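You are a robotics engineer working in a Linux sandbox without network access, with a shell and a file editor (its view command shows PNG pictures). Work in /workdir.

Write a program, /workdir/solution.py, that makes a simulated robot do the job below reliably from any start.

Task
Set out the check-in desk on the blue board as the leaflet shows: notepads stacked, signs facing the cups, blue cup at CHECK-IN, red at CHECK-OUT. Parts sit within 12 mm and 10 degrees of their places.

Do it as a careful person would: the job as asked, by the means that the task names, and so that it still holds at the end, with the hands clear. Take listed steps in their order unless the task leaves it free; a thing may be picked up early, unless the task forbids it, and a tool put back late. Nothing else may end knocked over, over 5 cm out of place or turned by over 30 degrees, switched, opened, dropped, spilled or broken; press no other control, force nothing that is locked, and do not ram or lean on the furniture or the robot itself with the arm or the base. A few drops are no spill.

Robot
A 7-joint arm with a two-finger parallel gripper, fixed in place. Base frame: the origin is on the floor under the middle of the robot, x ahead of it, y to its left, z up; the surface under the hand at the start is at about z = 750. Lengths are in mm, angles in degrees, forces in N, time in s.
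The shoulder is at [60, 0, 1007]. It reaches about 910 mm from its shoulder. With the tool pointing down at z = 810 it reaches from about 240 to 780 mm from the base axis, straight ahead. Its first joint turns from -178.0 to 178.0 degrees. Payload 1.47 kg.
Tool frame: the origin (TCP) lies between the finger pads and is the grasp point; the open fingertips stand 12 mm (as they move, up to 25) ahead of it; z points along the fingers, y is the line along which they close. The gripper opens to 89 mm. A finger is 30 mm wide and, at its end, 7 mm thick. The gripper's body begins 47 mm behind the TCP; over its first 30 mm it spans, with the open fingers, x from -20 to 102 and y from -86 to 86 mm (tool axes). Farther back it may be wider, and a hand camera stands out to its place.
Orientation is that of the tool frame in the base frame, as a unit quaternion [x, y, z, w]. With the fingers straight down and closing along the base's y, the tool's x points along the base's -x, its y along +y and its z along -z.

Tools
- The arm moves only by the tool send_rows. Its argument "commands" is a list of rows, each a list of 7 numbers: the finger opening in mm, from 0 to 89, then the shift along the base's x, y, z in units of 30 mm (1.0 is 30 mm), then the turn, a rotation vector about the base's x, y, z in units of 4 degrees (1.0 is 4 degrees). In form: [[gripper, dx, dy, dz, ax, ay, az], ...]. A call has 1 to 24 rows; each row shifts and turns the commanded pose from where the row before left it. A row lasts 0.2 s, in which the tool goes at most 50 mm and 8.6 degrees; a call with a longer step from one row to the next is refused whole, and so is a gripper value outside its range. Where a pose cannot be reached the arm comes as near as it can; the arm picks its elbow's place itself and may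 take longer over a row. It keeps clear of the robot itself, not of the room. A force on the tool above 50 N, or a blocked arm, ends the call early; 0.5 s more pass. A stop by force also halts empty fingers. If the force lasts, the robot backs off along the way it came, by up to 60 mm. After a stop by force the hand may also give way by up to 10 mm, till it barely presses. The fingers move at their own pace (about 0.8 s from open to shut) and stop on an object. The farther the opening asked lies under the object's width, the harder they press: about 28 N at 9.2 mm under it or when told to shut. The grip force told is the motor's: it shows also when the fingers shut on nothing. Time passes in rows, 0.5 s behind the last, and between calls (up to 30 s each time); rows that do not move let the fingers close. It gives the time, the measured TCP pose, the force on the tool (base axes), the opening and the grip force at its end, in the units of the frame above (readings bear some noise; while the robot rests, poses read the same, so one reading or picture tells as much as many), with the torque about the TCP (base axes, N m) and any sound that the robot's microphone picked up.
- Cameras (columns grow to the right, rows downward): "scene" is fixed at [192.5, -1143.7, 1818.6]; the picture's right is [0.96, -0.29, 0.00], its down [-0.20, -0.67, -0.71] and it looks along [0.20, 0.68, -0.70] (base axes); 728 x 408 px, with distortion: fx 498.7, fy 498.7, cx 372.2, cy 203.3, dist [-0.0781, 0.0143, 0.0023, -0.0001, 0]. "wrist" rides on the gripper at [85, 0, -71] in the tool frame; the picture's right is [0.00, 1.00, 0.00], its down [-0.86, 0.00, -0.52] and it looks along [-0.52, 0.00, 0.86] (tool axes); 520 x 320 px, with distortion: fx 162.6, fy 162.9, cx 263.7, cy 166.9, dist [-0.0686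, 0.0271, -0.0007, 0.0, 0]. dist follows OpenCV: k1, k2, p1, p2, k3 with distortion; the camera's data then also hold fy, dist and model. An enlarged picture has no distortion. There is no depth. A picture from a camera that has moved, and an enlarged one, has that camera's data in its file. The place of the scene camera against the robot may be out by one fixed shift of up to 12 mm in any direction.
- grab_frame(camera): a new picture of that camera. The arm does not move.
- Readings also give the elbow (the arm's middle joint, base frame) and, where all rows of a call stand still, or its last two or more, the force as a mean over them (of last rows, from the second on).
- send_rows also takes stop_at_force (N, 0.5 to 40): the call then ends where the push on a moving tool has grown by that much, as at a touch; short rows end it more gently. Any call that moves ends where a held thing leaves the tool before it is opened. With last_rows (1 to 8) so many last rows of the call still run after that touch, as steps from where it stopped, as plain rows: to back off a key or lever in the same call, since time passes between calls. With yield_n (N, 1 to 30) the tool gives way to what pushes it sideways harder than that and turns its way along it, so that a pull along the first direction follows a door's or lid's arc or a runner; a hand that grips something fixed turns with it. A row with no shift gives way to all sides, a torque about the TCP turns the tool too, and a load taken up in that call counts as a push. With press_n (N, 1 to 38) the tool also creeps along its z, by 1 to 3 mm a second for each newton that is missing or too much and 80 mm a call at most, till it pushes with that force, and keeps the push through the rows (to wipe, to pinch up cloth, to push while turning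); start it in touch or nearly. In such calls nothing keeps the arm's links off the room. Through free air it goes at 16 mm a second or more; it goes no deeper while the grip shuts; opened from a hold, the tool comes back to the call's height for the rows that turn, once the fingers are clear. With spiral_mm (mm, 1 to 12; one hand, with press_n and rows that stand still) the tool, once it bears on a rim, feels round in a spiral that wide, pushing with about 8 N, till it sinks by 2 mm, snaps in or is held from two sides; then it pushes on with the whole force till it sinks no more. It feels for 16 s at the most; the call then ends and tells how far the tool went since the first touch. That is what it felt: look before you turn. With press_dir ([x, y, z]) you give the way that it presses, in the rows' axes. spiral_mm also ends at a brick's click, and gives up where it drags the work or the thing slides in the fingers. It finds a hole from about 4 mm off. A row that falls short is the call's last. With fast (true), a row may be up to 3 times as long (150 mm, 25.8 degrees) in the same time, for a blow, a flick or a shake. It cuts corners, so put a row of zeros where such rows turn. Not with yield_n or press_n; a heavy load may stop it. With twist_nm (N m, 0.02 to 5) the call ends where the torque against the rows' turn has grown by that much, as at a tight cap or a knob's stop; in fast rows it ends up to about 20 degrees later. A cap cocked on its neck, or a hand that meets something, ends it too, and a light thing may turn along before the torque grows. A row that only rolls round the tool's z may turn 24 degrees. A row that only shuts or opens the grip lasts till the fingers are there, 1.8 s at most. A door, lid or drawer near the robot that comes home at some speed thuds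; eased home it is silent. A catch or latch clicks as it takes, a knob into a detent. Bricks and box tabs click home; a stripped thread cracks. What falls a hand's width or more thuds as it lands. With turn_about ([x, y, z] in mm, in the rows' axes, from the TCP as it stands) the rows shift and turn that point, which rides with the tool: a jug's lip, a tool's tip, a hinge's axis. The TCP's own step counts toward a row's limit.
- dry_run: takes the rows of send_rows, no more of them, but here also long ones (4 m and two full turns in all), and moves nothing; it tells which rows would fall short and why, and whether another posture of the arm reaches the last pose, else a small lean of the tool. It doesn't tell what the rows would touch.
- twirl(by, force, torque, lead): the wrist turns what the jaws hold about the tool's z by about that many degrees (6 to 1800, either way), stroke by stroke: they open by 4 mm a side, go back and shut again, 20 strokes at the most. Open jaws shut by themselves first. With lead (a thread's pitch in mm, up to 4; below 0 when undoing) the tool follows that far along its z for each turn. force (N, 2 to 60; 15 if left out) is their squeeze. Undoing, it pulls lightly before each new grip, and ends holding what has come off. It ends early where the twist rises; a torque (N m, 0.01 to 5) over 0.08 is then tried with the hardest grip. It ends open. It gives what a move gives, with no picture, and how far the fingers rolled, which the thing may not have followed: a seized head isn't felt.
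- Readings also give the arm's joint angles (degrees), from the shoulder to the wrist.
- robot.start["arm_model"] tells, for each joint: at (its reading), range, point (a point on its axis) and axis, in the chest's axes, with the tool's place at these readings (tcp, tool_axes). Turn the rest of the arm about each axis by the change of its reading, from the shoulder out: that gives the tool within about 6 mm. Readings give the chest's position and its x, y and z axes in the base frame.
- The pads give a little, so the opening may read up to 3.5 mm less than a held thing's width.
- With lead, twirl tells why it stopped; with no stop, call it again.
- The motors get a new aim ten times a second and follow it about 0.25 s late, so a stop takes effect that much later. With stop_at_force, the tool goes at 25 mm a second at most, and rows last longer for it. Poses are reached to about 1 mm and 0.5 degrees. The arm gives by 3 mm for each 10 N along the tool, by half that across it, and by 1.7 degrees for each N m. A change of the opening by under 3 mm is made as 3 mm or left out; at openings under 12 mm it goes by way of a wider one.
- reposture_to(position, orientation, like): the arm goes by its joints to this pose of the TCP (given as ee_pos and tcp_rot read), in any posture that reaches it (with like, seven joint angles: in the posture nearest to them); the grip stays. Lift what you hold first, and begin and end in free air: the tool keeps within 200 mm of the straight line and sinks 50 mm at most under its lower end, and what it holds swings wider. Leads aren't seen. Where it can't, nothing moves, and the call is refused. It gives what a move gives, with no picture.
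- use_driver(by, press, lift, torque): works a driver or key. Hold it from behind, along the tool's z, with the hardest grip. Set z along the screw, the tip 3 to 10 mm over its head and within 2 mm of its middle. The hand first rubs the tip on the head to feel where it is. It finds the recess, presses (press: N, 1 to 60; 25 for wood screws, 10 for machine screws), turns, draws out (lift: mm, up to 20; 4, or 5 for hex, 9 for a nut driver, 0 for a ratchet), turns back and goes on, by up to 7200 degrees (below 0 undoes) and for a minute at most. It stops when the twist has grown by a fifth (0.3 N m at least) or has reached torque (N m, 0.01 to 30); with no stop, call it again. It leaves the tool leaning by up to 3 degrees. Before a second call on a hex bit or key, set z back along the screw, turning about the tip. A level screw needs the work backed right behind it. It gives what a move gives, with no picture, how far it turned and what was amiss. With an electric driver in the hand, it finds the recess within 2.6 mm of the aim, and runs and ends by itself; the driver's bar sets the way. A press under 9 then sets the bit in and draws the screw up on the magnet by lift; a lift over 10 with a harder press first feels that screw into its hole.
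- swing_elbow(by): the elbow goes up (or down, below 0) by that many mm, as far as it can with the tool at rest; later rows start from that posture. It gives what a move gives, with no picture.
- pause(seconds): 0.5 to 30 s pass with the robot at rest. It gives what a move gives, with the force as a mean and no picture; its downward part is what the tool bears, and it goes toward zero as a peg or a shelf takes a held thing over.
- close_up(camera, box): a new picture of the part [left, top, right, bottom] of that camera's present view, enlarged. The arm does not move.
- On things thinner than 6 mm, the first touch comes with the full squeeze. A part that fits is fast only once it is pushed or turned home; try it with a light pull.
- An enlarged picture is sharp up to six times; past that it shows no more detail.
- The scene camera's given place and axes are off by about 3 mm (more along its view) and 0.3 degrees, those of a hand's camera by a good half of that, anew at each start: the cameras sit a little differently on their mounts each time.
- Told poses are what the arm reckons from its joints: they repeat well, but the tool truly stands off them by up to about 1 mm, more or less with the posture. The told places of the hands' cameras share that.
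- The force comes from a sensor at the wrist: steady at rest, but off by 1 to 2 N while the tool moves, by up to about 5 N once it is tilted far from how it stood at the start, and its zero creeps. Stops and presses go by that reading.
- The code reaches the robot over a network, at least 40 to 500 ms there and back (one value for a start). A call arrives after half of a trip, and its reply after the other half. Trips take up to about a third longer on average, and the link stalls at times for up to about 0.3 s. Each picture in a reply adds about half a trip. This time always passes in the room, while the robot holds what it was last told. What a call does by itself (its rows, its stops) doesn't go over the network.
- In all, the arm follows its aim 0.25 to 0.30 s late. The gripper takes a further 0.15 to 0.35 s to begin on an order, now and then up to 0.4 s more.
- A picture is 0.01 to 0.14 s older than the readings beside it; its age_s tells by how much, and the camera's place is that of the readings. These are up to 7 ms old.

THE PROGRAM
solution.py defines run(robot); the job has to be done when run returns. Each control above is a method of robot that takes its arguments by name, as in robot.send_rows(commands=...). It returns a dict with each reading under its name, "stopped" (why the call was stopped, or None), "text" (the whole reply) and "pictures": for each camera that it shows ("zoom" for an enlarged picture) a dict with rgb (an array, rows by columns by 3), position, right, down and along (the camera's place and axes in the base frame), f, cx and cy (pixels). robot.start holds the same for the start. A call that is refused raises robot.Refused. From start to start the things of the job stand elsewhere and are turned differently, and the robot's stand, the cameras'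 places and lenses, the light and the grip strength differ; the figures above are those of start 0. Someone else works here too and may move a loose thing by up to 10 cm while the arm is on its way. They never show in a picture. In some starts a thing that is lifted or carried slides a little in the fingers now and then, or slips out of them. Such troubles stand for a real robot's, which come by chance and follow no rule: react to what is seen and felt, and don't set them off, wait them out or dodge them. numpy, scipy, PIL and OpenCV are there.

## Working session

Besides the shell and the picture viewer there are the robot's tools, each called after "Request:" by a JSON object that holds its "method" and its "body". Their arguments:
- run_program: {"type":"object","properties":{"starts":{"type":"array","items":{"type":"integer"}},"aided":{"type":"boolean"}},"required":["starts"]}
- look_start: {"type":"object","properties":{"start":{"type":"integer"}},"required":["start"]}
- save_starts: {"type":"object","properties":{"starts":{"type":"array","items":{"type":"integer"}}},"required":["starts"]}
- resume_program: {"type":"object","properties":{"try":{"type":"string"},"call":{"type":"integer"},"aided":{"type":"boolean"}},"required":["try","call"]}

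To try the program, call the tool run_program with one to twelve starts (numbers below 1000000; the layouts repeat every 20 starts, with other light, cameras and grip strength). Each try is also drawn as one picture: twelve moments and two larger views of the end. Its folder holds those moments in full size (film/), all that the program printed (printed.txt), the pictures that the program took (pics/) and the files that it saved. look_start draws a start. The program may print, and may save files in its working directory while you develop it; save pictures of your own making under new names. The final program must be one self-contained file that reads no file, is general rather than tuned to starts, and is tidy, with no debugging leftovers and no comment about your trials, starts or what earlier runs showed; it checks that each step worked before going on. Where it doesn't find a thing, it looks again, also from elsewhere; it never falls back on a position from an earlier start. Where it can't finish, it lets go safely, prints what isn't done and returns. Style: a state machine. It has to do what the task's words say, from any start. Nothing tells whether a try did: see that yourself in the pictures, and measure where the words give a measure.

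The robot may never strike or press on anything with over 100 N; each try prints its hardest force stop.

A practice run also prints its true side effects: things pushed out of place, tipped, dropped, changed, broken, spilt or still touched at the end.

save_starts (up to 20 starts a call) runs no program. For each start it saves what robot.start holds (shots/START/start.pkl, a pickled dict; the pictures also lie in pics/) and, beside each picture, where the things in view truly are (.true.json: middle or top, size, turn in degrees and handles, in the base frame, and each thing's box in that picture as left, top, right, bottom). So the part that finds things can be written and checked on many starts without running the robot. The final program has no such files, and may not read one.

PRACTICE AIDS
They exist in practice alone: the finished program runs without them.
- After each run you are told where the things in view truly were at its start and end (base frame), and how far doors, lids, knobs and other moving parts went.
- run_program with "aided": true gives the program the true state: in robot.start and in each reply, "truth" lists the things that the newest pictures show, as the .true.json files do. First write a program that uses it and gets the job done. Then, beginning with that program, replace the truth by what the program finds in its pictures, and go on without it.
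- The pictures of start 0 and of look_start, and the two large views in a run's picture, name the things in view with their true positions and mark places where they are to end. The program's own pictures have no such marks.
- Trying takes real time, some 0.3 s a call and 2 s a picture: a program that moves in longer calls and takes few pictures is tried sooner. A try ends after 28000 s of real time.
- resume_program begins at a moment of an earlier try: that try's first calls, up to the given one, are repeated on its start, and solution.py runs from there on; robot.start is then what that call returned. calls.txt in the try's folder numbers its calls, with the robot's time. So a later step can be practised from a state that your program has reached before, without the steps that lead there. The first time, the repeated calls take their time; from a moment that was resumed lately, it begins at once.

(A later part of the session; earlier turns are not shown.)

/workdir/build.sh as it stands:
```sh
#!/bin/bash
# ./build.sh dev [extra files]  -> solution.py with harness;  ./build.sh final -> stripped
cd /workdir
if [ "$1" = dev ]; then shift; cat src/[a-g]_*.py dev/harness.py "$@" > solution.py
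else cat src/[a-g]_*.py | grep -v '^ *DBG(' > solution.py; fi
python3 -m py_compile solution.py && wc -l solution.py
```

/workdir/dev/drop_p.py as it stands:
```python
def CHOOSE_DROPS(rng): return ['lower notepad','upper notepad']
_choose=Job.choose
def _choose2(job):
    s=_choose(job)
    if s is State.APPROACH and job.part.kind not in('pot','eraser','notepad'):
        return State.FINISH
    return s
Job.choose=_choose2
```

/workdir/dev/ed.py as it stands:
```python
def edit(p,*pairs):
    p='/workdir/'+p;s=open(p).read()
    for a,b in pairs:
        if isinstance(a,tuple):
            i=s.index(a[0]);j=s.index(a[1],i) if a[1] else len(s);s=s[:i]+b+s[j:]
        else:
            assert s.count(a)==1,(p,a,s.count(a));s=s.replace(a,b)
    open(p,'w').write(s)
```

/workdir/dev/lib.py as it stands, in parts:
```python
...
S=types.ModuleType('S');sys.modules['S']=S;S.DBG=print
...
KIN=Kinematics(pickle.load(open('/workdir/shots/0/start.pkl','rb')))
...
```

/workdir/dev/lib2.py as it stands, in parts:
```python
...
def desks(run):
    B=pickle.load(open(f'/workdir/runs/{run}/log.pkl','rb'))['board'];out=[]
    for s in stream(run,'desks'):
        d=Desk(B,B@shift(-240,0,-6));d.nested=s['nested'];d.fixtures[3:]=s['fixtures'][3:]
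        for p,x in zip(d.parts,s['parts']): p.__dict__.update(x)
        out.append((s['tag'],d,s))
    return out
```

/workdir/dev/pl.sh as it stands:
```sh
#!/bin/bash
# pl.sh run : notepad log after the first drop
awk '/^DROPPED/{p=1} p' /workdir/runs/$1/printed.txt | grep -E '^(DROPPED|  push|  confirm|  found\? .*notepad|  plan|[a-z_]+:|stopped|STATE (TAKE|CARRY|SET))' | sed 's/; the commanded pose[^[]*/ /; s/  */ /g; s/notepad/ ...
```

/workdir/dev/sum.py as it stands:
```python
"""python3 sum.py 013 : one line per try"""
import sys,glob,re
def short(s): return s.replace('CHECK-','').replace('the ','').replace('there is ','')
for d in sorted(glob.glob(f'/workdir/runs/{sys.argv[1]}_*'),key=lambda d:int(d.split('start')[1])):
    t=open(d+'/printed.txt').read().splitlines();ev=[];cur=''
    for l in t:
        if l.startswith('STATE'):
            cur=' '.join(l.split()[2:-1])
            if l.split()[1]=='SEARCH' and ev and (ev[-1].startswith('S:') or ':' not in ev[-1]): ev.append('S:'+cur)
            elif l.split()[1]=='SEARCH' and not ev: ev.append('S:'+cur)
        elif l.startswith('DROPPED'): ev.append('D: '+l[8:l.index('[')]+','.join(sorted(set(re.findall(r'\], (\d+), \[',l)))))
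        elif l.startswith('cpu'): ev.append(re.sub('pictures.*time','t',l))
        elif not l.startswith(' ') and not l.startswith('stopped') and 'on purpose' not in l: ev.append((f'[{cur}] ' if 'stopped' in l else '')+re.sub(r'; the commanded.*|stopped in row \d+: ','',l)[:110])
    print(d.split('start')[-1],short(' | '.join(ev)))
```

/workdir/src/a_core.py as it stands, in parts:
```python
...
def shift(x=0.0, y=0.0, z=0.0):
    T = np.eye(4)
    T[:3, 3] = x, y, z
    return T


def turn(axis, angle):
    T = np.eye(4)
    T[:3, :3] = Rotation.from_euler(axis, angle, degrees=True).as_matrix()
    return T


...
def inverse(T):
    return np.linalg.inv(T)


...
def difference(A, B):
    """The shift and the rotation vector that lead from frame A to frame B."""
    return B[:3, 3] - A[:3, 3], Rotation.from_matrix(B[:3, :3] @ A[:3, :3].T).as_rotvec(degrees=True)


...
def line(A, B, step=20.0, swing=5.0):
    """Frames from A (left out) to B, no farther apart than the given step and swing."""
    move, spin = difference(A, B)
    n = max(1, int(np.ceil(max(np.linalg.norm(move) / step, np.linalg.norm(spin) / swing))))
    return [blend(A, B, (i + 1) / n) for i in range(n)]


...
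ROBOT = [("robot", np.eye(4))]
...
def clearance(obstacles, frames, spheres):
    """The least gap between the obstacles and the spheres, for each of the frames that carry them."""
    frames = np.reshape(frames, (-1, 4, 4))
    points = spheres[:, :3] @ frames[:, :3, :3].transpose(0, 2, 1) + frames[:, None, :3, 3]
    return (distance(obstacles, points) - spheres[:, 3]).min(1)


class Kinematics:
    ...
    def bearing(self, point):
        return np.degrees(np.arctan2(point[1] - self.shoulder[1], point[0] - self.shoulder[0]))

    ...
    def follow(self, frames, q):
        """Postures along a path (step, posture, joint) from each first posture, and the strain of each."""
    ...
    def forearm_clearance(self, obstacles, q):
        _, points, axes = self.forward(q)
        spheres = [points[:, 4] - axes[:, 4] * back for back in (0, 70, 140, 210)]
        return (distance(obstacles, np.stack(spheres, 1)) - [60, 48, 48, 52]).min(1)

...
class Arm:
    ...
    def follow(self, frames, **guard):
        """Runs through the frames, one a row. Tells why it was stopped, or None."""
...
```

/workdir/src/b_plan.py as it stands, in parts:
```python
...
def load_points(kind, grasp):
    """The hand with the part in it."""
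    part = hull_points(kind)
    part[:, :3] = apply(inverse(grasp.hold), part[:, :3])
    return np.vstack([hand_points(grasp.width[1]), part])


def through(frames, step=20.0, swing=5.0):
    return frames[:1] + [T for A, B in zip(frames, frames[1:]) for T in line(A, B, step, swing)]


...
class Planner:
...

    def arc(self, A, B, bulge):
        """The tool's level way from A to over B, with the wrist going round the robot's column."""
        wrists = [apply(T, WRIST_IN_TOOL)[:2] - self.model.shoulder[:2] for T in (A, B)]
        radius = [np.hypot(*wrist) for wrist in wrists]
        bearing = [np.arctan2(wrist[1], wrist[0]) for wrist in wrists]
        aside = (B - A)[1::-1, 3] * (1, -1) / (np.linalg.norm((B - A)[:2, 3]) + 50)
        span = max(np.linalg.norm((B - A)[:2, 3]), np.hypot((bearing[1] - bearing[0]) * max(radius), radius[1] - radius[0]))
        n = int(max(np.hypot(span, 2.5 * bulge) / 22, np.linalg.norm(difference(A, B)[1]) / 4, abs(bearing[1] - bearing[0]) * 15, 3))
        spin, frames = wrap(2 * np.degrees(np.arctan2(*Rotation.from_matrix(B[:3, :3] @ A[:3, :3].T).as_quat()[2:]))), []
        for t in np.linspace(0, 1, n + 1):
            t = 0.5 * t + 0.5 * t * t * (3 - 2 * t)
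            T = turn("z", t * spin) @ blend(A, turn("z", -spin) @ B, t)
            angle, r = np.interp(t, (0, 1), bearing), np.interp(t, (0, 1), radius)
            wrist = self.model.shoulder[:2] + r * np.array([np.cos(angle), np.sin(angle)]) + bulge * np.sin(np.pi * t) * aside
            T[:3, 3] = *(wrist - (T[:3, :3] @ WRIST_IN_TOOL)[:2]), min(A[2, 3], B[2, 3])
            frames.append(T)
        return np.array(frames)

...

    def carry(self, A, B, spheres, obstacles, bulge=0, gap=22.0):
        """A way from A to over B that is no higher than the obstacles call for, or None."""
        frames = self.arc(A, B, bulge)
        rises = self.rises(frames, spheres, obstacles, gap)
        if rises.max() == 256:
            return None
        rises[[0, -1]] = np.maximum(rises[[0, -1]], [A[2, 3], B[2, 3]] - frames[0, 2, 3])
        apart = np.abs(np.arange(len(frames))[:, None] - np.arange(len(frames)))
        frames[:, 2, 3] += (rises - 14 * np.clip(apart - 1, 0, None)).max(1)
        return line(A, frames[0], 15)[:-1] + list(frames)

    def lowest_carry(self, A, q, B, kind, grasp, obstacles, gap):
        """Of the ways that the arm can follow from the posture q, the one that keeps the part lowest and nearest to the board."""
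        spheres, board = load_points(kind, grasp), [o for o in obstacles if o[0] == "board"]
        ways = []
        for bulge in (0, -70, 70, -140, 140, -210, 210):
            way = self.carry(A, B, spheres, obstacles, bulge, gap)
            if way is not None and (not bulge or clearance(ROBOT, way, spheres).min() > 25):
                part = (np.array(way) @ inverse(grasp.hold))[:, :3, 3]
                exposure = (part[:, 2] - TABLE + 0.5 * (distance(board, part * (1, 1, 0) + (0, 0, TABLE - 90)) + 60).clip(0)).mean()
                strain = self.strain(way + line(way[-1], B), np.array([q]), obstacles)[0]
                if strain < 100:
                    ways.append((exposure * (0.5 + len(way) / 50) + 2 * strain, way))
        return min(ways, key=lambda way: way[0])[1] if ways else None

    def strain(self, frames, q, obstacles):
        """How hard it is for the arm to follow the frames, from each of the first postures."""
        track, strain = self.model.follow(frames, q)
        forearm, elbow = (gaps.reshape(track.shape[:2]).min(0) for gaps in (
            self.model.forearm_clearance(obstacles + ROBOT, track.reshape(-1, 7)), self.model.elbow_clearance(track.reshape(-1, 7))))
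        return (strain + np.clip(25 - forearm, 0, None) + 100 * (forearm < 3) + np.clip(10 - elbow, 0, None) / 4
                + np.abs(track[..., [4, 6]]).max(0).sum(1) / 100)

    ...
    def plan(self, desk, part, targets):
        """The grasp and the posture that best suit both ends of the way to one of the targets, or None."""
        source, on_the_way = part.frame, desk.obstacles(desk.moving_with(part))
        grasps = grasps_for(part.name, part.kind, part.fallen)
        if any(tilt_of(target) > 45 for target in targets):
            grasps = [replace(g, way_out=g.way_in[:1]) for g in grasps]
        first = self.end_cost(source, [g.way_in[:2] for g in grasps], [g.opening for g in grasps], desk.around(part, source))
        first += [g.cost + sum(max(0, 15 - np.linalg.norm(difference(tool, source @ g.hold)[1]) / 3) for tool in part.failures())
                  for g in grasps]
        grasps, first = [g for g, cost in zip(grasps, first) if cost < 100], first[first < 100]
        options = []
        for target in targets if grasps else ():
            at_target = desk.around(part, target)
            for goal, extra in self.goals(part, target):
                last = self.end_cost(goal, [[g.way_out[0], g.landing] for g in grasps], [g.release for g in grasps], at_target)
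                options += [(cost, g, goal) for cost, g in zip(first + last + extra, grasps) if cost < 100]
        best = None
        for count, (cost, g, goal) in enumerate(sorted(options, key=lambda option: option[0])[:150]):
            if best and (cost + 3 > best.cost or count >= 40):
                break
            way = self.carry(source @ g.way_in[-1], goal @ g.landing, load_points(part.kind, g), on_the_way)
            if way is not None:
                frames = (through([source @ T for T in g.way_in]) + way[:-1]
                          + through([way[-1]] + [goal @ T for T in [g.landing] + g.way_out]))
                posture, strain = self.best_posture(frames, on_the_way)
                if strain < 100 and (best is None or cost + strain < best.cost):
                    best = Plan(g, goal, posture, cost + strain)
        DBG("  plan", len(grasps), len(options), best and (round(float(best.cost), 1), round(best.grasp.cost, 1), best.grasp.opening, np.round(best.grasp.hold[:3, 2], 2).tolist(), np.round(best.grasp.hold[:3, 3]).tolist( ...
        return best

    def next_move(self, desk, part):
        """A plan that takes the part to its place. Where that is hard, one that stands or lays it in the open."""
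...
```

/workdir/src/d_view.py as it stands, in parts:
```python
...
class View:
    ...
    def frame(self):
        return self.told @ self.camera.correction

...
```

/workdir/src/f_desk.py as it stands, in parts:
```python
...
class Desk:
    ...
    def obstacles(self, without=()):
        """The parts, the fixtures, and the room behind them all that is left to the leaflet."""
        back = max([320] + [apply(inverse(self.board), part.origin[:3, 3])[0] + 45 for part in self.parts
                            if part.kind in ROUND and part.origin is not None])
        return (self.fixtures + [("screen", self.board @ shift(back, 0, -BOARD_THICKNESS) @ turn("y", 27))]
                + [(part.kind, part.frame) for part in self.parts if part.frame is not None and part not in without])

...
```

```bash
cd /workdir && cat > /tmp/e.py <<'EOF'
import sys; sys.path.insert(0,'dev')
from ed import edit
edit('src/b_plan.py',
('''    def arc(self, A, B, bulge):
        """The tool's level way from A to over B, with the wrist going round the robot's column."""
''','''    def arc(self, A, B, bulge, twist):
        """The tool's level way from A to over B, with the wrist going round the robot's column.

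        Halfway, the wrist is set aside by `bulge` and the hand is turned about it by `twist`."""
'''),
('''        n = int(max(np.hypot(span, 2.5 * bulge) / 22, np.linalg.norm(difference(A, B)[1]) / 4, abs(bearing[1] - bearing[0]) * 15, 3))
''','''        n = int(max(np.hypot(span, 2.5 * bulge) / 22, np.linalg.norm(difference(A, B)[1]) / 4 + 0.7 * abs(twist),
                    abs(bearing[1] - bearing[0]) * 15, 3))
'''),
('''T = turn("z", t * spin) @ blend''','''T = turn("z", t * spin + twist * np.sin(np.pi * t)) @ blend'''),
('''obstacles, bulge=0, gap=22.0):''','''obstacles, bulge=0, twist=0, gap=22.0):'''),
('''frames = self.arc(A, B, bulge)''','''frames = self.arc(A, B, bulge, twist)'''),
('''        ways = []
        for bulge in (0, -70, 70, -140, 140, -210, 210):
            way = self.carry(A, B, spheres, obstacles, bulge, gap)
            if way is not None and (not bulge or clearance(ROBOT, way, spheres).min() > 25):
''','''        twists = np.sign(B[1, 3] - A[1, 3]) * np.array([0, 25, 45] if kind == "notepad" else [0])
        ways, margin = [], min(25, clearance(ROBOT, [A, B], spheres).min() - 1)
        for twist, bulge in itertools.product(twists, (0, -70, 70, -140, 140, -210, 210)):
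            way = self.carry(A, B, spheres, obstacles, bulge, twist, gap)
            if way is not None and (bulge == twist == 0 or clearance(ROBOT, way, spheres).min() > margin):
'''),
('''        grasps, first = [g for g, cost in zip(grasps, first) if cost < 100], first[first < 100]
''','''        if part.kind == "notepad":   # a hand that points along the way can take it round the pot
            first += [8 * ((source @ g.hold)[1, 2] * (part.place - source)[1, 3] < 20) for g in grasps]
        grasps, first = [g for g, cost in zip(grasps, first) if cost < 100], first[first < 100]
'''))
EOF
python3 /tmp/e.py; ./build.sh dev; cd dev; cat > t56.py <<'EOF'
from lib2 import *
P=Planner(KIN);S.DBG=lambda *a:0
for run in sys.argv[1:]:
    seen=set()
    for tag,d,s in desks(run):
        if not tag.startswith('APPROACH') or 'notepad' not in tag: continue
        p=d.part(tag.split(' ',1)[1])
        if p.taken or tag in seen: continue
        seen.add(tag)
        pl=P.next_move(d,p);g=pl.grasp;obs=d.obstacles([p]);sp=load_points('notepad',g)
        fr=through([p.frame@T for T in g.way_in]+[shift(0,0,15)@p.frame@g.way_in[-1]]);q=KIN.follow(fr,pl.posture[None])[0][-1,0];A=fr[-1];B=pl.goal@g.landing
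        t0=time.time();way=P.lowest_carry(A,q,B,'notepad',g,obs,22);t0=time.time()-t0
        part=(np.array(way)@inverse(g.hold))[:,:3,3];st=P.strain(way+line(way[-1],B),np.array([q]),obs)[0];tr=KIN.follow(way,q[None])[0][:,0]
        print(run[-3:],d.board[1,3].round(),p.frame[:2,3].round(),g.hold[:2,2].round(2),'cost',round(pl.cost),'n',len(way),'max z',round(part[:,2].max()-750),'min x',round(part[:,0].min()),'strain',round(st),'rob',round(clearance(ROBOT,way,sp).min()),'q4',tr[:,3].max().round(),'fore',KIN.forearm_clearance(ROBOT,tr).min().round(),'t',round(t0,1))
EOF
OMP_NUM_THREADS=1 python3 t56.py 029_start14{0,1,2,3,4,5,7,8,9} 029_start15{0,1} 030_start15{2,3,4,5,6,7} 032_start1{58,59}
```

```text
2084 solution.py
140 -99.0 [ 333. -529.] [0.97 0.26] cost 5 n 28 max z 88 min x 334 strain 2 rob 95 q4 164.0 fore 85.0 t 3.2
140 -99.0 [319. 319.] [ 0.88 -0.47] cost 16 n 36 max z 86 min x 307 strain 10 rob 23 q4 175.0 fore 33.0 t 3.8
141 -51.0 [ 333. -475.] [0.88 0.47] cost 7 n 25 max z 84 min x 335 strain 2 rob 102 q4 162.0 fore 95.0 t 3.2
141 -51.0 [330. 396.] [ 0.79 -0.62] cost 14 n 33 max z 78 min x 327 strain 4 rob 72 q4 168.0 fore 69.0 t 3.6
142 -50.0 [329. 391.] [ 0.88 -0.47] cost 11 n 33 max z 88 min x 310 strain 6 rob 49 q4 171.0 fore 57.0 t 3.6
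142 -50.0 [ 327. -466.] [0.88 0.47] cost 8 n 29 max z 78 min x 328 strain 2 rob 103 q4 165.0 fore 84.0 t 3.4
143 -49.0 [ 324. -465.] [0.88 0.47] cost 7 n 27 max z 84 min x 325 strain 2 rob 107 q4 162.0 fore 95.0 t 3.3
143 -49.0 [333. 364.] [ 0.79 -0.62] cost 14 n 29 max z 78 min x 334 strain 4 rob 70 q4 168.0 fore 69.0 t 3.4
144 -100.0 [ 334. -517.] [0.97 0.26] cost 5 n 29 max z 88 min x 335 strain 2 rob 97 q4 164.0 fore 86.0 t 3.5
144 -100.0 [320. 322.] [ 0.88 -0.47] cost 16 n 35 max z 86 min x 318 strain 12 rob 24 q4 176.0 fore 28.0 t 3.5
145 -99.0 [ 342. -503.] [0.97 0.26] cost 5 n 26 max z 88 min x 343 strain 2 rob 96 q4 164.0 fore 86.0 t 3.3
145 -99.0 [335. 348.] [ 0.88 -0.47] cost 16 n 37 max z 86 min x 323 strain 10 rob 23 q4 175.0 fore 34.0 t 3.6
147 -100.0 [ 335. -525.] [0.88 0.47] cost 6 n 26 max z 84 min x 311 strain 2 rob 70 q4 159.0 fore 109.0 t 2.9
147 -100.0 [337. 297.] [ 0.88 -0.47] cost 16 n 32 max z 86 min x 309 strain 11 rob 23 q4 176.0 fore 32.0 t 3.2
148 -100.0 [ 347. -520.] [0.97 0.26] cost 5 n 29 max z 88 min x 349 strain 2 rob 97 q4 164.0 fore 86.0 t 3.3
148 -100.0 [328. 348.] [ 0.88 -0.47] cost 16 n 38 max z 86 min x 320 strain 10 rob 24 q4 175.0 fore 34.0 t 3.8
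149 -101.0 [ 323. -528.] [0.97 0.26] cost 5 n 30 max z 88 min x 324 strain 2 rob 97 q4 164.0 fore 86.0 t 3.3
149 -101.0 [333. 322.] [ 0.88 -0.47] cost 16 n 34 max z 86 min x 321 strain 12 rob 24 q4 176.0 fore 30.0 t 3.2
150 -100.0 [325. 340.] [ 0.88 -0.47] cost 11 n 36 max z 88 min x 324 strain 7 rob 39 q4 172.0 fore 50.0 t 3.6
150 -100.0 [ 365. -539.] [0.97 0.26] cost 6 n 27 max z 86 min x 367 strain 3 rob 87 q4 167.0 fore 75.0 t 3.0
151 0.0 [ 320. -447.] [0.88 0.47] cost 10 n 34 max z 76 min x 317 strain 5 rob 56 q4 169.0 fore 63.0 t 3.2
151 0.0 [350. 401.] [ 0.79 -0.62] cost 12 n 27 max z 78 min x 343 strain 2 rob 69 q4 164.0 fore 89.0 t 2.9
152 -200.0 [340. 229.] [ 0.97 -0.26] cost 20 n 36 max z 161 min x 344 strain 11 rob 86 q4 164.0 fore 63.0 t 3.4
153 -100.0 [ 338. -534.] [0.97 0.26] cost 5 n 29 max z 88 min x 339 strain 2 rob 96 q4 164.0 fore 86.0 t 3.1
154 -1.0 [323. 401.] [ 0.88 -0.47] cost 10 n 29 max z 77 min x 324 strain 4 rob 67 q4 167.0 fore 75.0 t 3.1
154 -1.0 [ 356. -418.] [0.79 0.62] cost 11 n 27 max z 78 min x 349 strain 2 rob 103 q4 164.0 fore 89.0 t 2.9
155 -51.0 [338. 378.] [ 0.88 -0.47] cost 11 n 34 max z 88 min x 313 strain 6 rob 51 q4 172.0 fore 53.0 t 3.2
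156 -100.0 [320. 314.] [ 0.88 -0.47] cost 11 n 35 max z 88 min x 313 strain 7 rob 40 q4 172.0 fore 50.0 t 3.3
157 -100.0 [ 330. -529.] [ 1. -0.] cost 6 n 34 max z 92 min x 331 strain 6 rob 44 q4 171.0 fore 55.0 t 3.6
158 -1.0 [ 321. -444.] [0.88 0.47] cost 10 n 34 max z 92 min x 323 strain 4 rob 78 q4 167.0 fore 74.0 t 3.6
158 -1.0 [343. 427.] [ 0.79 -0.62] cost 12 n 29 max z 78 min x 341 strain 2 rob 72 q4 164.0 fore 88.0 t 3.1
159 -0.0 [331. 400.] [ 0.88 -0.47] cost 10 n 29 max z 77 min x 332 strain 4 rob 70 q4 167.0 fore 75.0 t 3.0
159 -0.0 [ 386. -439.] [0.79 0.62] cost 12 n 32 max z 78 min x 304 strain 2 rob 61 q4 164.0 fore 88.0 t 3.2
```

```bash
cd /workdir && ./build.sh dev dev/drop.py dev/drop_p.py
```

```text
2123 solution.py
```

Request:
{"method": "run_program", "body": {"starts": [161,164,167,169,170,172,173,180], "aided": true}}

```text
start 161: the program ran to its end; ended at 646 s after 401 calls; force stops 0; side effects: none; picture: runs/034_start161/film.png
truly, at the start (base frame, mm): mesh pen pot middle [538.0, -431.0, 800.0], turned -98.0 degrees; whiteboard eraser middle [530.0, 308.0, 769.0], turned -10.0 degrees; yellow notepad middle [330.0, 396.0, 792.0], turned -87.0 degrees; yellow notepad middle [335.0, -475.0, 792.0], turned -108.0 degrees; hand gel middle [691.0, -204.0, 802.0], turned -81.0 degrees; check-in sign middle [724.0, -413.0, 770.0], turned 178.0 degrees; check-out sign middle [725.0, 311.0, 770.0], turned 6.0 degrees; cup holder middle [721.0, 44.0, 765.0], turned -74.0 degrees; blue paper cup middle [723.0, 179.0, 790.0], turned -71.0 degrees; cup holder middle [714.0, -127.0, 765.0], turned -87.0 degrees; red paper cup middle [723.0, 179.0, 798.0], turned -71.0 degrees; left notepad cover middle [330.0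, 395.0, 795.0], turned to -0.0 degrees (shut 0.0, open 182.0)
truly, at the end (base frame, mm): mesh pen pot middle [560.0, 151.0, 806.0], turned -39.0 degrees; whiteboard eraser middle [560.0, -250.0, 775.0], turned 0.0 degrees; yellow notepad middle [238.0, -292.0, 757.0], turned -136.0 degrees; yellow notepad middle [335.0, -475.0, 792.0], turned -108.0 degrees; hand gel middle [691.0, -204.0, 802.0], turned -81.0 degrees; check-in sign middle [724.0, -413.0, 770.0], turned 178.0 degrees; check-out sign middle [725.0, 311.0, 770.0], turned 6.0 degrees; cup holder middle [721.0, 44.0, 765.0], turned -74.0 degrees; blue paper cup middle [723.0, 179.0, 790.0], turned -71.0 degrees; cup holder middle [714.0, -127.0, 765.0], turned -87.0 degrees; red paper cup middle [723.0, 179.0, 798.0], turned -71.0 degrees; left notepad cover middle [237.0, -292.0, 760.0], turned to -0.0 degrees (shut 0.0, open 182.0); right notepad cover middle [334.0, -475.0, 795.0], turned to -0.0 degrees (shut 0.0, open 182.0); desk board middle [445.0, -50.0, 773.0], turned -90.0 degrees
truly, parts that move: left notepad cover turns from 0 (shut) to 182 (open) degrees: -0 at the start, -0 to -0 on the way, -0 at the end; right notepad cover turns from 0 (shut) to 182 (open) degrees: -0 at the start, -0 to -0 on the way, -0 at the end; check-in sign face turns from -55 (shut) to 60 (open) degrees: -0.9 at the start, -0.9 to -0.9 on the way, -0.9 at the end; check-out sign face turns from -55 (shut) to 60 (open) degrees: -0.9 at the start, -0.9 to -0.9 on the way, -0.9 at the end

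start 164: the program ran to its end; ended at 575 s after 380 calls; force stops 0; side effects: none; picture: runs/034_start164/film.png
truly, at the start (base frame, mm): mesh pen pot middle [500.0, -442.0, 800.0], turned -91.0 degrees; whiteboard eraser middle [534.0, 281.0, 769.0], turned -9.0 degrees; yellow notepad middle [321.0, 322.0, 792.0], turned -80.0 degrees; yellow notepad middle [334.0, -516.0, 792.0], turned -85.0 degrees; hand gel middle [710.0, -273.0, 802.0], turned -77.0 degrees; check-in sign middle [710.0, -464.0, 770.0], turned -165.0 degrees; check-out sign middle [743.0, 235.0, 770.0], turned -2.0 degrees; cup holder middle [715.0, -4.0, 765.0], turned -126.0 degrees; blue paper cup middle [719.0, 101.0, 790.0], turned -81.0 degrees; cup holder middle [743.0, -175.0, 765.0], turned -99.0 degrees; red paper cup middle [719.0, 101.0, 798.0], turned -81.0 degrees; desk board middle [445.0, -100.0, 773.0], turned -90.0 degrees; left notepad cover middle [321.0, 321.0, 795.0], turned to -0.0 degrees (shut 0.0, open 182.0)
truly, at the end (base frame, mm): mesh pen pot middle [561.0, 100.0, 806.0], turned -35.0 degrees; whiteboard eraser middle [562.0, -301.0, 775.0], turned 0.0 degrees; yellow notepad middle [240.0, -343.0, 758.0], turned -137.0 degrees; yellow notepad middle [334.0, -516.0, 792.0], turned -85.0 degrees; hand gel middle [710.0, -273.0, 802.0], turned -77.0 degrees; check-in sign middle [710.0, -464.0, 770.0], turned -165.0 degrees; cup holder middle [715.0, -4.0, 765.0], turned -126.0 degrees; blue paper cup middle [719.0, 101.0, 790.0], turned -81.0 degrees; cup holder middle [743.0, -175.0, 765.0], turned -99.0 degrees; red paper cup middle [719.0, 101.0, 798.0], turned -81.0 degrees; left notepad cover middle [239.0, -344.0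, 761.0], turned to -0.0 degrees (shut 0.0, open 182.0); right notepad cover middle [334.0, -517.0, 795.0], turned to -0.0 degrees (shut 0.0, open 182.0); desk board middle [445.0, -100.0, 773.0], turned -90.0 degrees
truly, parts that move: left notepad cover turns from 0 (shut) to 182 (open) degrees: -0 at the start, -0 to -0 on the way, -0 at the end; right notepad cover turns from 0 (shut) to 182 (open) degrees: -0 at the start, -0 to -0 on the way, -0 at the end; check-out sign face turns from -55 (shut) to 60 (open) degrees: -0.9 at the start, -0.9 to -0.9 on the way, -0.9 at the end; check-in sign face turns from -55 (shut) to 60 (open) degrees: -0.9 at the start, -0.9 to -0.9 on the way, -0.9 at the end

start 167: the program ran to its end; ended at 1121 s after 590 calls; force stops 0; side effects: none; picture: runs/034_start167/film.png
truly, at the start (base frame, mm): mesh pen pot middle [525.0, -460.0, 800.0], turned -90.0 degrees; whiteboard eraser middle [522.0, 280.0, 769.0], turned -9.0 degrees; yellow notepad middle [338.0, 297.0, 792.0], turned -90.0 degrees; yellow notepad middle [337.0, -525.0, 792.0], turned -113.0 degrees; hand gel middle [740.0, -256.0, 802.0], turned -109.0 degrees; check-in sign middle [703.0, -451.0, 770.0], turned -169.0 degrees; check-out sign middle [731.0, 262.0, 770.0], turned 5.0 degrees; cup holder middle [737.0, -34.0, 765.0], turned -89.0 degrees; blue paper cup middle [727.0, 90.0, 790.0], turned -88.0 degrees; cup holder middle [716.0, -154.0, 765.0], turned -92.0 degrees; red paper cup middle [727.0, 90.0, 798.0], turned -88.0 degrees; desk board middle [445.0, -100.0, 773.0], turned -90.0 degrees; left notepad cover middle [338.0, 296.0, 795.0], turned to -0.0 degrees (shut 0.0, open 182.0); notepad rest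 middle [338.0, 297.0, 770.0], turned -90.0 degrees; check-out sign face middle [733.0, 244.0, 793.0], turned to -0.9 degrees (shut -55.0, open 60.0); sign rest middle [731.0, 262.0, 760.0], turned -176.0 degrees
truly, at the end (base frame, mm): mesh pen pot middle [559.0, 101.0, 806.0], turned -35.0 degrees; whiteboard eraser middle [559.0, -302.0, 775.0], turned 0.0 degrees; yellow notepad middle [238.0, -338.0, 757.0], turned -134.0 degrees; yellow notepad middle [542.0, -100.0, 782.0], turned -90.0 degrees; hand gel middle [740.0, -256.0, 802.0], turned -109.0 degrees; check-in sign middle [703.0, -451.0, 770.0], turned -169.0 degrees; check-out sign middle [731.0, 262.0, 770.0], turned 5.0 degrees; cup holder middle [737.0, -34.0, 765.0], turned -89.0 degrees; blue paper cup middle [727.0, 90.0, 790.0], turned -88.0 degrees; cup holder middle [716.0, -154.0, 765.0], turned -92.0 degrees; red paper cup middle [727.0, 90.0, 798.0], turned -88.0 degrees; left notepad cover middle [237.0, -339.0, 760.0], turned to -0.0 degrees (shut 0.0, open 182.0); notepad rest middle [337.0, -525.0, 770.0], turned -113.0 degrees; desk board middle [445.0, -100.0, 773.0], turned -90.0 degrees; right notepad cover middle [542.0, -101.0, 785.0], turned to -0.0 degrees (shut 0.0, open 182.0)
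truly, parts that move: left notepad cover turns from 0 (shut) to 182 (open) degrees: -0 at the start, -0 to -0 on the way, -0 at the end; check-out sign face turns from -55 (shut) to 60 (open) degrees: -0.9 at the start, -0.9 to -0.9 on the way, -0.9 at the end; right notepad cover turns from 0 (shut) to 182 (open) degrees: -0 at the start, -0 to -0 on the way, -0 at the end; check-in sign face turns from -55 (shut) to 60 (open) degrees: -0.9 at the start, -0.9 to -0.9 on the way, -0.9 at the end

start 169: the program ran to its end; ended at 869 s after 445 calls; force stops 0; side effects: none; picture: runs/034_start169/film.png
truly, at the start (base frame, mm): mesh pen pot middle [535.0, -443.0, 800.0], turned -91.0 degrees; whiteboard eraser middle [531.0, 278.0, 769.0], turned -6.0 degrees; yellow notepad middle [335.0, 323.0, 792.0], turned -82.0 degrees; yellow notepad middle [324.0, -528.0, 792.0], turned -81.0 degrees; hand gel middle [700.0, -295.0, 802.0], turned -107.0 degrees; check-in sign middle [712.0, -463.0, 770.0], turned 161.0 degrees; check-out sign middle [738.0, 222.0, 770.0], turned 1.0 degrees; cup holder middle [713.0, -19.0, 765.0], turned -73.0 degrees; blue paper cup middle [714.0, 111.0, 790.0], turned -96.0 degrees; cup holder middle [717.0, -170.0, 765.0], turned -87.0 degrees; red paper cup middle [714.0, 111.0, 798.0], turned -96.0 degrees; desk board middle [445.0, -100.0, 773.0], turned -90.0 degrees; right notepad cover middle [324.0, -529.0, 795.0], turned to -0.0 degrees (shut 0.0, open 182.0)
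truly, at the end (base frame, mm): mesh pen pot middle [559.0, 98.0, 806.0], turned -34.0 degrees; whiteboard eraser middle [559.0, -300.0, 775.0], turned 0.0 degrees; yellow notepad middle [224.0, -351.0, 755.0], turned -153.0 degrees; yellow notepad middle [542.0, -103.0, 782.0], turned -90.0 degrees; hand gel middle [700.0, -295.0, 802.0], turned -107.0 degrees; check-in sign middle [712.0, -463.0, 770.0], turned 161.0 degrees; check-out sign middle [738.0, 222.0, 770.0], turned 1.0 degrees; cup holder middle [713.0, -19.0, 765.0], turned -73.0 degrees; blue paper cup middle [714.0, 111.0, 790.0], turned -96.0 degrees; cup holder middle [717.0, -170.0, 765.0], turned -87.0 degrees; red paper cup middle [714.0, 111.0, 798.0], turned -96.0 degrees; left notepad cover middle [223.0, -351.0, 758.0], turned to -0.0 degrees (shut 0.0, open 182.0); notepad rest middle [324.0, -528.0, 770.0], turned -81.0 degrees; desk board middle [445.0, -100.0, 773.0], turned -90.0 degrees
truly, parts that move: right notepad cover turns from 0 (shut) to 182 (open) degrees: -0 at the start, -0 to -0 on the way, -0 at the end; left notepad cover turns from 0 (shut) to 182 (open) degrees: -0 at the start, -0 to -0 on the way, -0 at the end; check-out sign face turns from -55 (shut) to 60 (open) degrees: -0.9 at the start, -0.9 to -0.9 on the way, -0.9 at the end; check-in sign face turns from -55 (shut) to 60 (open) degrees: -0.9 at the start, -0.9 to -0.9 on the way, -0.9 at the end

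start 170: the program ran to its end; ended at 540 s after 349 calls; force stops 0; side effects: none; picture: runs/034_start170/film.png
truly, at the start (base frame, mm): mesh pen pot middle [520.0, -445.0, 800.0], turned -91.0 degrees; whiteboard eraser middle [525.0, 262.0, 769.0], turned -1.0 degrees; yellow notepad middle [327.0, 338.0, 792.0], turned -89.0 degrees; yellow notepad middle [366.0, -539.0, 792.0], turned -93.0 degrees; hand gel middle [731.0, -261.0, 802.0], turned -84.0 degrees; check-in sign middle [695.0, -456.0, 770.0], turned 159.0 degrees; check-out sign middle [720.0, 231.0, 770.0], turned 1.0 degrees; cup holder middle [723.0, -60.0, 765.0], turned -112.0 degrees; blue paper cup middle [725.0, 73.0, 790.0], turned -115.0 degrees; cup holder middle [743.0, -165.0, 765.0], turned -89.0 degrees; red paper cup middle [725.0, 73.0, 798.0], turned -115.0 degrees; desk board middle [445.0, -100.0, 773.0], turned -90.0 degrees; left notepad cover middle [327.0, 337.0, 795.0], turned to -0.0 degrees (shut 0.0, open 182.0); check-out sign face middle [720.0, 213.0, 793.0], turned to -0.9 degrees (shut -55.0, open 60.0); notepad rest middle [327.0, 338.0, 770.0], turned -89.0 degrees
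truly, at the end (base frame, mm): mesh pen pot middle [560.0, 99.0, 806.0], turned -33.0 degrees; whiteboard eraser middle [561.0, -300.0, 775.0], turned 0.0 degrees; yellow notepad middle [542.0, -100.0, 788.0], turned -90.0 degrees; yellow notepad middle [542.0, -102.0, 782.0], turned -90.0 degrees; hand gel middle [731.0, -261.0, 802.0], turned -84.0 degrees; check-in sign middle [695.0, -456.0, 770.0], turned 159.0 degrees; check-out sign middle [720.0, 231.0, 770.0], turned 1.0 degrees; cup holder middle [723.0, -60.0, 765.0], turned -112.0 degrees; blue paper cup middle [725.0, 73.0, 790.0], turned -115.0 degrees; cup holder middle [743.0, -165.0, 765.0], turned -89.0 degrees; red paper cup middle [725.0, 73.0, 798.0], turned -115.0 degrees; left notepad cover middle [542.0, -101.0, 791.0], turned to -0.0 degrees (shut 0.0, open 182.0); desk board middle [445.0, -100.0, 773.0], turned -90.0 degrees; right notepad cover middle [542.0, -103.0, 785.0], turned to -0.0 degrees (shut 0.0, open 182.0)
truly, parts that move: left notepad cover turns from 0 (shut) to 182 (open) degrees: -0 at the start, -0 to -0 on the way, -0 at the end; check-out sign face turns from -55 (shut) to 60 (open) degrees: -0.9 at the start, -0.9 to -0.9 on the way, -0.9 at the end; right notepad cover turns from 0 (shut) to 182 (open) degrees: -0 at the start, -0 to -0 on the way, -0 at the end; check-in sign face turns from -55 (shut) to 60 (open) degrees: -0.9 at the start, -0.9 to -0.9 on the way, -0.9 at the end

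start 172: the program ran to its end; ended at 1429 s after 742 calls; force stops 0; side effects: none; picture: runs/034_start172/film.png
truly, at the start (base frame, mm): mesh pen pot middle [497.0, -548.0, 800.0], turned -91.0 degrees; whiteboard eraser middle [523.0, 154.0, 769.0], turned 11.0 degrees; yellow notepad middle [340.0, 229.0, 792.0], turned -87.0 degrees; yellow notepad middle [342.0, -604.0, 792.0], turned -88.0 degrees; hand gel middle [738.0, -390.0, 802.0], turned -68.0 degrees; check-in sign middle [717.0, -565.0, 770.0], turned -176.0 degrees; check-out sign middle [718.0, 153.0, 770.0], turned -3.0 degrees; cup holder middle [728.0, -147.0, 765.0], turned -110.0 degrees; blue paper cup middle [735.0, -26.0, 790.0], turned -96.0 degrees; cup holder middle [740.0, -255.0, 765.0], turned -109.0 degrees; red paper cup middle [735.0, -26.0, 798.0], turned -96.0 degrees; desk board middle [445.0, -200.0, 773.0], turned -90.0 degrees
truly, at the end (base frame, mm): mesh pen pot middle [562.0, -1.0, 806.0], turned -39.0 degrees; whiteboard eraser middle [562.0, -401.0, 775.0], turned 0.0 degrees; yellow notepad middle [542.0, -200.0, 782.0], turned -90.0 degrees; yellow notepad middle [416.0, -588.0, 788.0], turned -132.0 degrees; hand gel middle [738.0, -390.0, 802.0], turned -68.0 degrees; check-in sign middle [717.0, -565.0, 770.0], turned -176.0 degrees; check-out sign middle [718.0, 153.0, 770.0], turned -3.0 degrees; cup holder middle [728.0, -147.0, 765.0], turned -110.0 degrees; blue paper cup middle [735.0, -26.0, 790.0], turned -96.0 degrees; cup holder middle [740.0, -255.0, 765.0], turned -109.0 degrees; red paper cup middle [735.0, -26.0, 798.0], turned -96.0 degrees; right notepad cover middle [416.0, -588.0, 792.0], turned to -0.0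 degrees (shut 0.0, open 182.0); notepad rest middle [342.0, -606.0, 770.0], turned -89.0 degrees; check-in sign face middle [715.0, -547.0, 793.0], turned to -0.9 degrees (shut -55.0, open 60.0); sign rest middle [717.0, -565.0, 760.0], turned 4.0 degrees
truly, parts that move: check-out sign face turns from -55 (shut) to 60 (open) degrees: -0.9 at the start, -0.9 to -0.9 on the way, -0.9 at the end; left notepad cover turns from 0 (shut) to 182 (open) degrees: -0 at the start, -0 to -0 on the way, -0 at the end; right notepad cover turns from 0 (shut) to 182 (open) degrees: -0 at the start, -0 to -0 on the way, -0 at the end; check-in sign face turns from -55 (shut) to 60 (open) degrees: -0.9 at the start, -0.9 to -0.9 on the way, -0.9 at the end

start 173: the program ran to its end; ended at 444 s after 331 calls; force stops 0; side effects: notepad on the floor; picture: runs/034_start173/film.png
truly, at the start (base frame, mm): mesh pen pot middle [509.0, -480.0, 800.0], turned -94.0 degrees; whiteboard eraser middle [528.0, 272.0, 769.0], turned -12.0 degrees; yellow notepad middle [327.0, 309.0, 792.0], turned -79.0 degrees; yellow notepad middle [340.0, -535.0, 792.0], turned -89.0 degrees; hand gel middle [722.0, -284.0, 802.0], turned -84.0 degrees; check-in sign middle [711.0, -464.0, 770.0], turned 156.0 degrees; check-out sign middle [732.0, 240.0, 770.0], turned 7.0 degrees; cup holder middle [714.0, -56.0, 765.0], turned -84.0 degrees; blue paper cup middle [711.0, 103.0, 790.0], turned -88.0 degrees; cup holder middle [705.0, -179.0, 765.0], turned -68.0 degrees; red paper cup middle [711.0, 103.0, 798.0], turned -88.0 degrees; desk board middle [445.0, -100.0, 773.0], turned -90.0 degrees
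truly, at the end (base frame, mm): mesh pen pot middle [560.0, 98.0, 806.0], turned -36.0 degrees; whiteboard eraser middle [561.0, -300.0, 775.0], turned 0.0 degrees; yellow notepad middle [340.0, -535.0, 792.0], turned -89.0 degrees; hand gel middle [722.0, -284.0, 802.0], turned -84.0 degrees; check-in sign middle [711.0, -464.0, 770.0], turned 156.0 degrees; check-out sign middle [732.0, 240.0, 770.0], turned 7.0 degrees; cup holder middle [714.0, -56.0, 765.0], turned -84.0 degrees; blue paper cup middle [711.0, 103.0, 790.0], turned -88.0 degrees; cup holder middle [705.0, -179.0, 765.0], turned -68.0 degrees; red paper cup middle [711.0, 103.0, 798.0], turned -88.0 degrees; desk board middle [445.0, -100.0, 773.0], turned -90.0 degrees
truly, parts that move: left notepad cover turns from 0 (shut) to 182 (open) degrees: -0 at the start, -0 to -0 on the way, -0 at the end; right notepad cover turns from 0 (shut) to 182 (open) degrees: -0 at the start, -0 to -0 on the way, -0 at the end; check-out sign face turns from -55 (shut) to 60 (open) degrees: -0.9 at the start, -0.9 to -0.9 on the way, -0.9 at the end; check-in sign face turns from -55 (shut) to 60 (open) degrees: -0.9 at the start, -0.9 to -0.9 on the way, -0.9 at the end

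start 180: the program ran to its end; ended at 1026 s after 585 calls; force stops 0; side effects: none; picture: runs/034_start180/film.png
truly, at the start (base frame, mm): mesh pen pot middle [509.0, -446.0, 800.0], turned -98.0 degrees; whiteboard eraser middle [535.0, 257.0, 769.0], turned -2.0 degrees; yellow notepad middle [321.0, 317.0, 792.0], turned -95.0 degrees; yellow notepad middle [335.0, -530.0, 792.0], turned -93.0 degrees; hand gel middle [714.0, -262.0, 802.0], turned -98.0 degrees; check-in sign middle [737.0, -454.0, 770.0], turned -163.0 degrees; check-out sign middle [729.0, 240.0, 770.0], turned -4.0 degrees; cup holder middle [708.0, -15.0, 765.0], turned -86.0 degrees; blue paper cup middle [706.0, 123.0, 790.0], turned -89.0 degrees; cup holder middle [692.0, -160.0, 765.0], turned -92.0 degrees; red paper cup middle [706.0, 123.0, 798.0], turned -89.0 degrees; right notepad cover middle [335.0, -531.0, 795.0], turned to -0.0 degrees (shut 0.0, open 182.0); desk board middle [445.0, -100.0, 773.0], turned -90.0 degrees
truly, at the end (base frame, mm): mesh pen pot middle [560.0, 100.0, 806.0], turned -41.0 degrees; whiteboard eraser middle [560.0, -300.0, 775.0], turned 0.0 degrees; yellow notepad middle [240.0, -313.0, 758.0], turned -132.0 degrees; yellow notepad middle [542.0, -98.0, 782.0], turned -90.0 degrees; hand gel middle [714.0, -262.0, 802.0], turned -98.0 degrees; check-out sign middle [729.0, 240.0, 770.0], turned -4.0 degrees; cup holder middle [708.0, -15.0, 765.0], turned -86.0 degrees; blue paper cup middle [706.0, 123.0, 790.0], turned -89.0 degrees; cup holder middle [692.0, -160.0, 765.0], turned -92.0 degrees; red paper cup middle [706.0, 123.0, 798.0], turned -89.0 degrees; left notepad cover middle [239.0, -314.0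, 761.0], turned to -0.0 degrees (shut 0.0, open 182.0); notepad rest middle [335.0, -530.0, 770.0], turned -93.0 degrees; desk board middle [445.0, -100.0, 773.0], turned -90.0 degrees; right notepad cover middle [542.0, -99.0, 785.0], turned to -0.0 degrees (shut 0.0, open 182.0)
truly, parts that move: right notepad cover turns from 0 (shut) to 182 (open) degrees: -0 at the start, -0 to 0.1 on the way, -0 at the end; left notepad cover turns from 0 (shut) to 182 (open) degrees: -0 at the start, -0 to -0 on the way, -0 at the end; check-out sign face turns from -55 (shut) to 60 (open) degrees: -0.9 at the start, -0.9 to -0.9 on the way, -0.9 at the end; check-in sign face turns from -55 (shut) to 60 (open) degrees: -0.9 at the start, -0.9 to -0.9 on the way, -0.9 at the end
```

```bash
cd /workdir && python3 dev/sum.py 034 | sed 's/\(| push: no way to push [a-z]* notepad \)\{2,\}/| NOPUSH... /g; s/IN sign, OUT sign.*| cpu/ cpu/'; for s in 161 173 172; do echo; dev/pl.sh 034_start$s | grep -v 'found? .* 1 ((\|plan 0 0\|no way\|^stopped: let\|^carry: let' | head -34; done
```

```text
161 D: lower notepad 0 | NOPUSH... | Not in place: lower notepad, upper notepad,  cpu 71 t 645.7 MB 358
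164 D: lower notepad 0 | NOPUSH... | Not in place: lower notepad, upper notepad,  cpu 70 t 574.7 MB 355
167 D: lower notepad 0 | D: upper notepad 0 | Not in place: upper notepad,  cpu 92 t 1119.5 MB 363
169 D: lower notepad 14 | D: upper notepad 0 | NOPUSH... | Not in place: upper notepad,  cpu 92 t 867.6 MB 357
170 [pen pot] take: force on tool changed by as much as was asked | D: lower notepad 0 | D: upper notepad 7 | push: no free way | Not in place:  cpu 60 t 540.4 MB 356
172 D: lower notepad 0 | approach: upper notepad has moved | Not in place: upper notepad,  cpu 150 t 1427.4 MB 357
173 D: lower notepad 10 | Not in place: lower notepad, upper notepad,  cpu 62 t 443.4 MB 488
180 D: lower notepad 0 | D: upper notepad 0 | Not in place: upper notepad,  cpu 94 t 1025.4 MB 356

DROPPED lower pad [221.1, 143.1, 855.2] {"('yel', [298.0, 54.0, 758.0], 0, [756.0, 761.0])"}
 found? lower pad 3 (([297.3, 53.2, 756.6]), (-46.2), (0.7), 0.96, (4.0), 0, True) ERR [-0.7 -0.8 0.6 -0.2]
 push -90.0 [ 297. -280. 756.] 70 0 757.2 25 0 0 14 [298. 230. 776.]
 confirm lower pad [ 294.8 -277. 756. ] 0.19 0.64 1.46 [3.8 1.8] VERIFY ERR [15.8 1. 0. 49.1]
 found? lower pad 3 (([ 278.4, -277.5, 756.4]), (-50.9), (0.67), 0.91, (3.7), 0, True) ERR [-0.6 0.5 0.4 0.1]
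 push 180 [ 253. -280. 756.] 70 0 757.2 25 0 0 1 [ 456. -278. 776.]
 confirm lower pad [ 261.9 -272.6 756. ] 0.21 0.68 1.36 [11.3 3.6] VERIFY ERR [21.9 10.4 21. 46.3] tilt 9
 found? lower pad 3 (([ 239.9, -282.1, 756.1]), (-51.4), (0.58), 0.97, (3.9), 9, True) ERR [-0.1 0.9 21.1 -1.4] tilt 9
 push 0 [ 253. -280. 756.] 70 0 732.4 25 0 0 2 [ 63. -282. 751.]
 found? lower pad 3 (([ 265.7, -271.4, 756.2]), (-46.9), (0.64), 0.93, (3.8), 0, True) ERR [-0.3 0.6 0.2 0.1]
 push -90.0 [ 266. -280. 756.] 70 0 757.2 25 0 0 28 [266. -95. 776.]
 confirm lower pad [ 265.7 -276.9 756. ] 0.21 0.66 1.48 [3.3 1. ] VERIFY ERR [ 4.7 8.1 -0. 44.9]
 found? lower pad 3 (([ 260.5, -284.9, 756. ]), (-46.2), (0.63), 0.91, (3.7), 0, True) ERR [-0.5 0.1 0. -0.2]
 push 180 [ 253. -280. 756.] 70 0 757.2 25 0 0 1 [ 438. -285. 776.]
 confirm lower pad [ 264.2 -277.3 756. ] 0.24 0.56 1.3 [11.1 0. ] VERIFY ERR [26.2 14.7 21. 45.9] tilt 9
 found? lower pad 3 (([ 237.9, -291.5, 755.8]), (-46.5), (0.59), 0.97, (3.9), 8, True) ERR [-0.1 0.5 20.8 -0.5] tilt 9

DROPPED lower pad [189.6, 208.4, 864.3] {"('yel', [329.0, 138.0, 777.0], 10, [756.0, 798.0])"}
 found? lower pad 3 (([329.2, 138. , 774.7]), (-10.5), (0.6), 0.98, (3.8), 11, True) ERR [ 0.2 0. 18.7 0.5] tilt 10
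 push 90.0 [297. 303. 790.] 70 0 757.2 25 0 0 2 [362. -29. 776.]
 found? lower pad 3 (([289.3, 294.9, 789.9]), (1.8), (0.11), 0.0, (4.0), 0, True) ERR [ 128.3 -51.1 789.9 -110.2]
 found? lower pad 3 (([ 457.2, -533.6, 789.7]), (0.4), (0.23), 0.34, (4.6), 0, True) ERR [117.2 1.4 -0.3 -0.6]
 found? lower pad 3 (([ 453.9, -533.7, 789.7]), (0.3), (0.22), 0.35, (9.0), 0, True) ERR [113.9 1.3 -0.3 -0.7]
 found? lower pad 3 (([289. , 294.8, 789.9]), (2.1), (0.11), 0.0, (4.0), 0, True) ERR [ 128. -51.2 789.9 -109.9]
 found? lower pad 3 (([ 458.6, -533.5, 789.5]), (0.4), (0.23), 0.33, (4.6), 0, True) ERR [118.6 1.5 -0.5 -0.6]
 found? lower pad 3 (([ 454.9, -533.6, 789.5]), (0.4), (0.21), 0.35, (8.9), 0, True) ERR [114.9 1.4 -0.5 -0.6]

DROPPED lower pad [308.9, 80.8, 972.5] {"('yel', [325.0, -19.0, 758.0], 0, [756.0, 761.0])"}
 found? lower pad 3 (([326. , -20. , 755.8]), (16.4), (0.65), 0.97, (3.9), 0, True) ERR [ 1. -1. -0.2 0.4]
 push -90.0 [ 326. -430. 756.] 70 0 757.3 25 0 0 4 [326. 139. 776.]
stopped: stopped in row 19: the force on the tool changed by as much as was asked [326.0, -27.1, 776.4] [-0.1 0.1 -0.4]
 push -90.0 [ 319. -430. 756.] 70 0 757.3 25 0 0 5 [319. -7. 776.]
stopped: stopped in row 12: the force on the tool changed by as much as was asked [319.8, -47.4, 775.6] [ 0. -0.3 -0.3]
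 push -90.0 [ 320. -430. 756.] 70 0 757.3 25 0 0 4 [320. -28. 776.]
stopped: stopped in row 8: the force on the tool changed by as much as was asked [320.0, -149.4, 776.3] [-0.2 -0.5 0. ]
 push -90.0 [ 321. -430. 756.] 70 0 757.3 25 0 0 1 [ 321. -129. 776.]
stopped: stopped in row 10: the force on the tool changed by as much as was asked [320.9, -160.7, 777.0] [ 0.1 -0.3 0. ]
 push -90.0 [ 320. -430. 756.] 70 0 757.3 25 0 0 1 [ 320. -138. 776.]
stopped: stopped in row 15: the force on the tool changed by as much as was asked [320.3, -189.0, 775.7] [ 0. -0.5 0. ]
 push -90.0 [ 321. -430. 756.] 70 0 757.3 25 0 0 1 [ 321. -168. 776.]
stopped: stopped in row 21: the force on the tool changed by as much as was asked [320.9, -244.1, 776.3] [ 0.1 -0.4 -0.1]
 push -90.0 [ 320. -430. 756.] 70 0 757.3 25 0 0 1 [ 320. -224. 776.]
stopped: stopped in row 17: the force on the tool changed by as much as was asked [320.2, -283.6, 775.9] [ 0.2 -0.4 -0.2]
 push -90.0 [ 320. -430. 756.] 70 0 757.3 25 0 0 0 [ 320. -263. 776.]
 confirm lower pad [ 320.3 -431.9 756.2] 0.77 0.98 1.02 [1.6 0.1] VERIFY ERR [ 1.3 -0.9 0.2 -1. ]
 push 180 [ 255. -430. 756.] 70 0 757.3 25 0 0 1 [ 449. -432. 776.]
 confirm lower pad [ 257.3 -431.6 756.3] 0.77 0.97 0.74 [2.5 0.3] VERIFY ERR [ 1.3 -0.6 0.3 -0.3]
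 plan 56 56 (3.1, 1.1, 33, [0.97, 0.26, -0.0], [-81.0, 2.0, 3.0], [-107.0, 38.0, 0.0, 109.0, 50.0, 85.0, -56.0], [543.0, -201.0, 780.0])
 confirm lower pad [ 258. -431.6 756.4] 0.81 0.96 1.29 [0.7 0.2] APPROACH ERR [ 2. -0.6 0.4 -0.1]
STATE TAKE lower pad 692.1
 confirm lower pad [ 258. -431.9 756.1] 0.84 0.96 1.09 [0.4 0. ] TAKE ERR [ 2. -0.9 0.1 -0.1]
STATE CARRY lower pad 709.4
STATE SET_DOWN lower pad 728.3
 push 0 [ 543. -201. 780.] 70 0 777.0 25 0 0 0 [ 388. -200. 796.]
stopped: stopped in row 16: the force on the tool changed by as much as was asked [439.5, -200.2, 795.1] [-0.6 -0.3 -0.1]
 confirm lower pad [ 542.8 -200.9 780.8] 0.7 0.94 1.43 [0.8 0.3] VERIFY ERR [ 0.8 -0.9 0.8 -0.2]
 plan 40 40 (7.6, 1.1, 33, [0.97, 0.26, -0.0], [-81.0, 2.0, 3.0], [-96.0, 65.0, 0.0, 56.0, 56.0, 96.0, -32.0], [543.0, -201.0, 786.0])
 confirm upper pad [ 333. -595.4 789.7] 0.22 0.31 1.95 [13.3 0.5] APPROACH ERR [-82. -8.4 39.7 43.7] tilt 15
approach: the upper pad has moved
 found? upper pad 3 (([ 415.5, -587.6, 785.9]), (-44.0), (0.64), 0.98, (4.3), 16, True) ERR [ 0.5 -0.6 35.9 -2. ] tilt 15
 push -90.0 [ 416. -602. 789.] 70 0 786.4 25 0 0 0 [ 409. -411. 805.]
```

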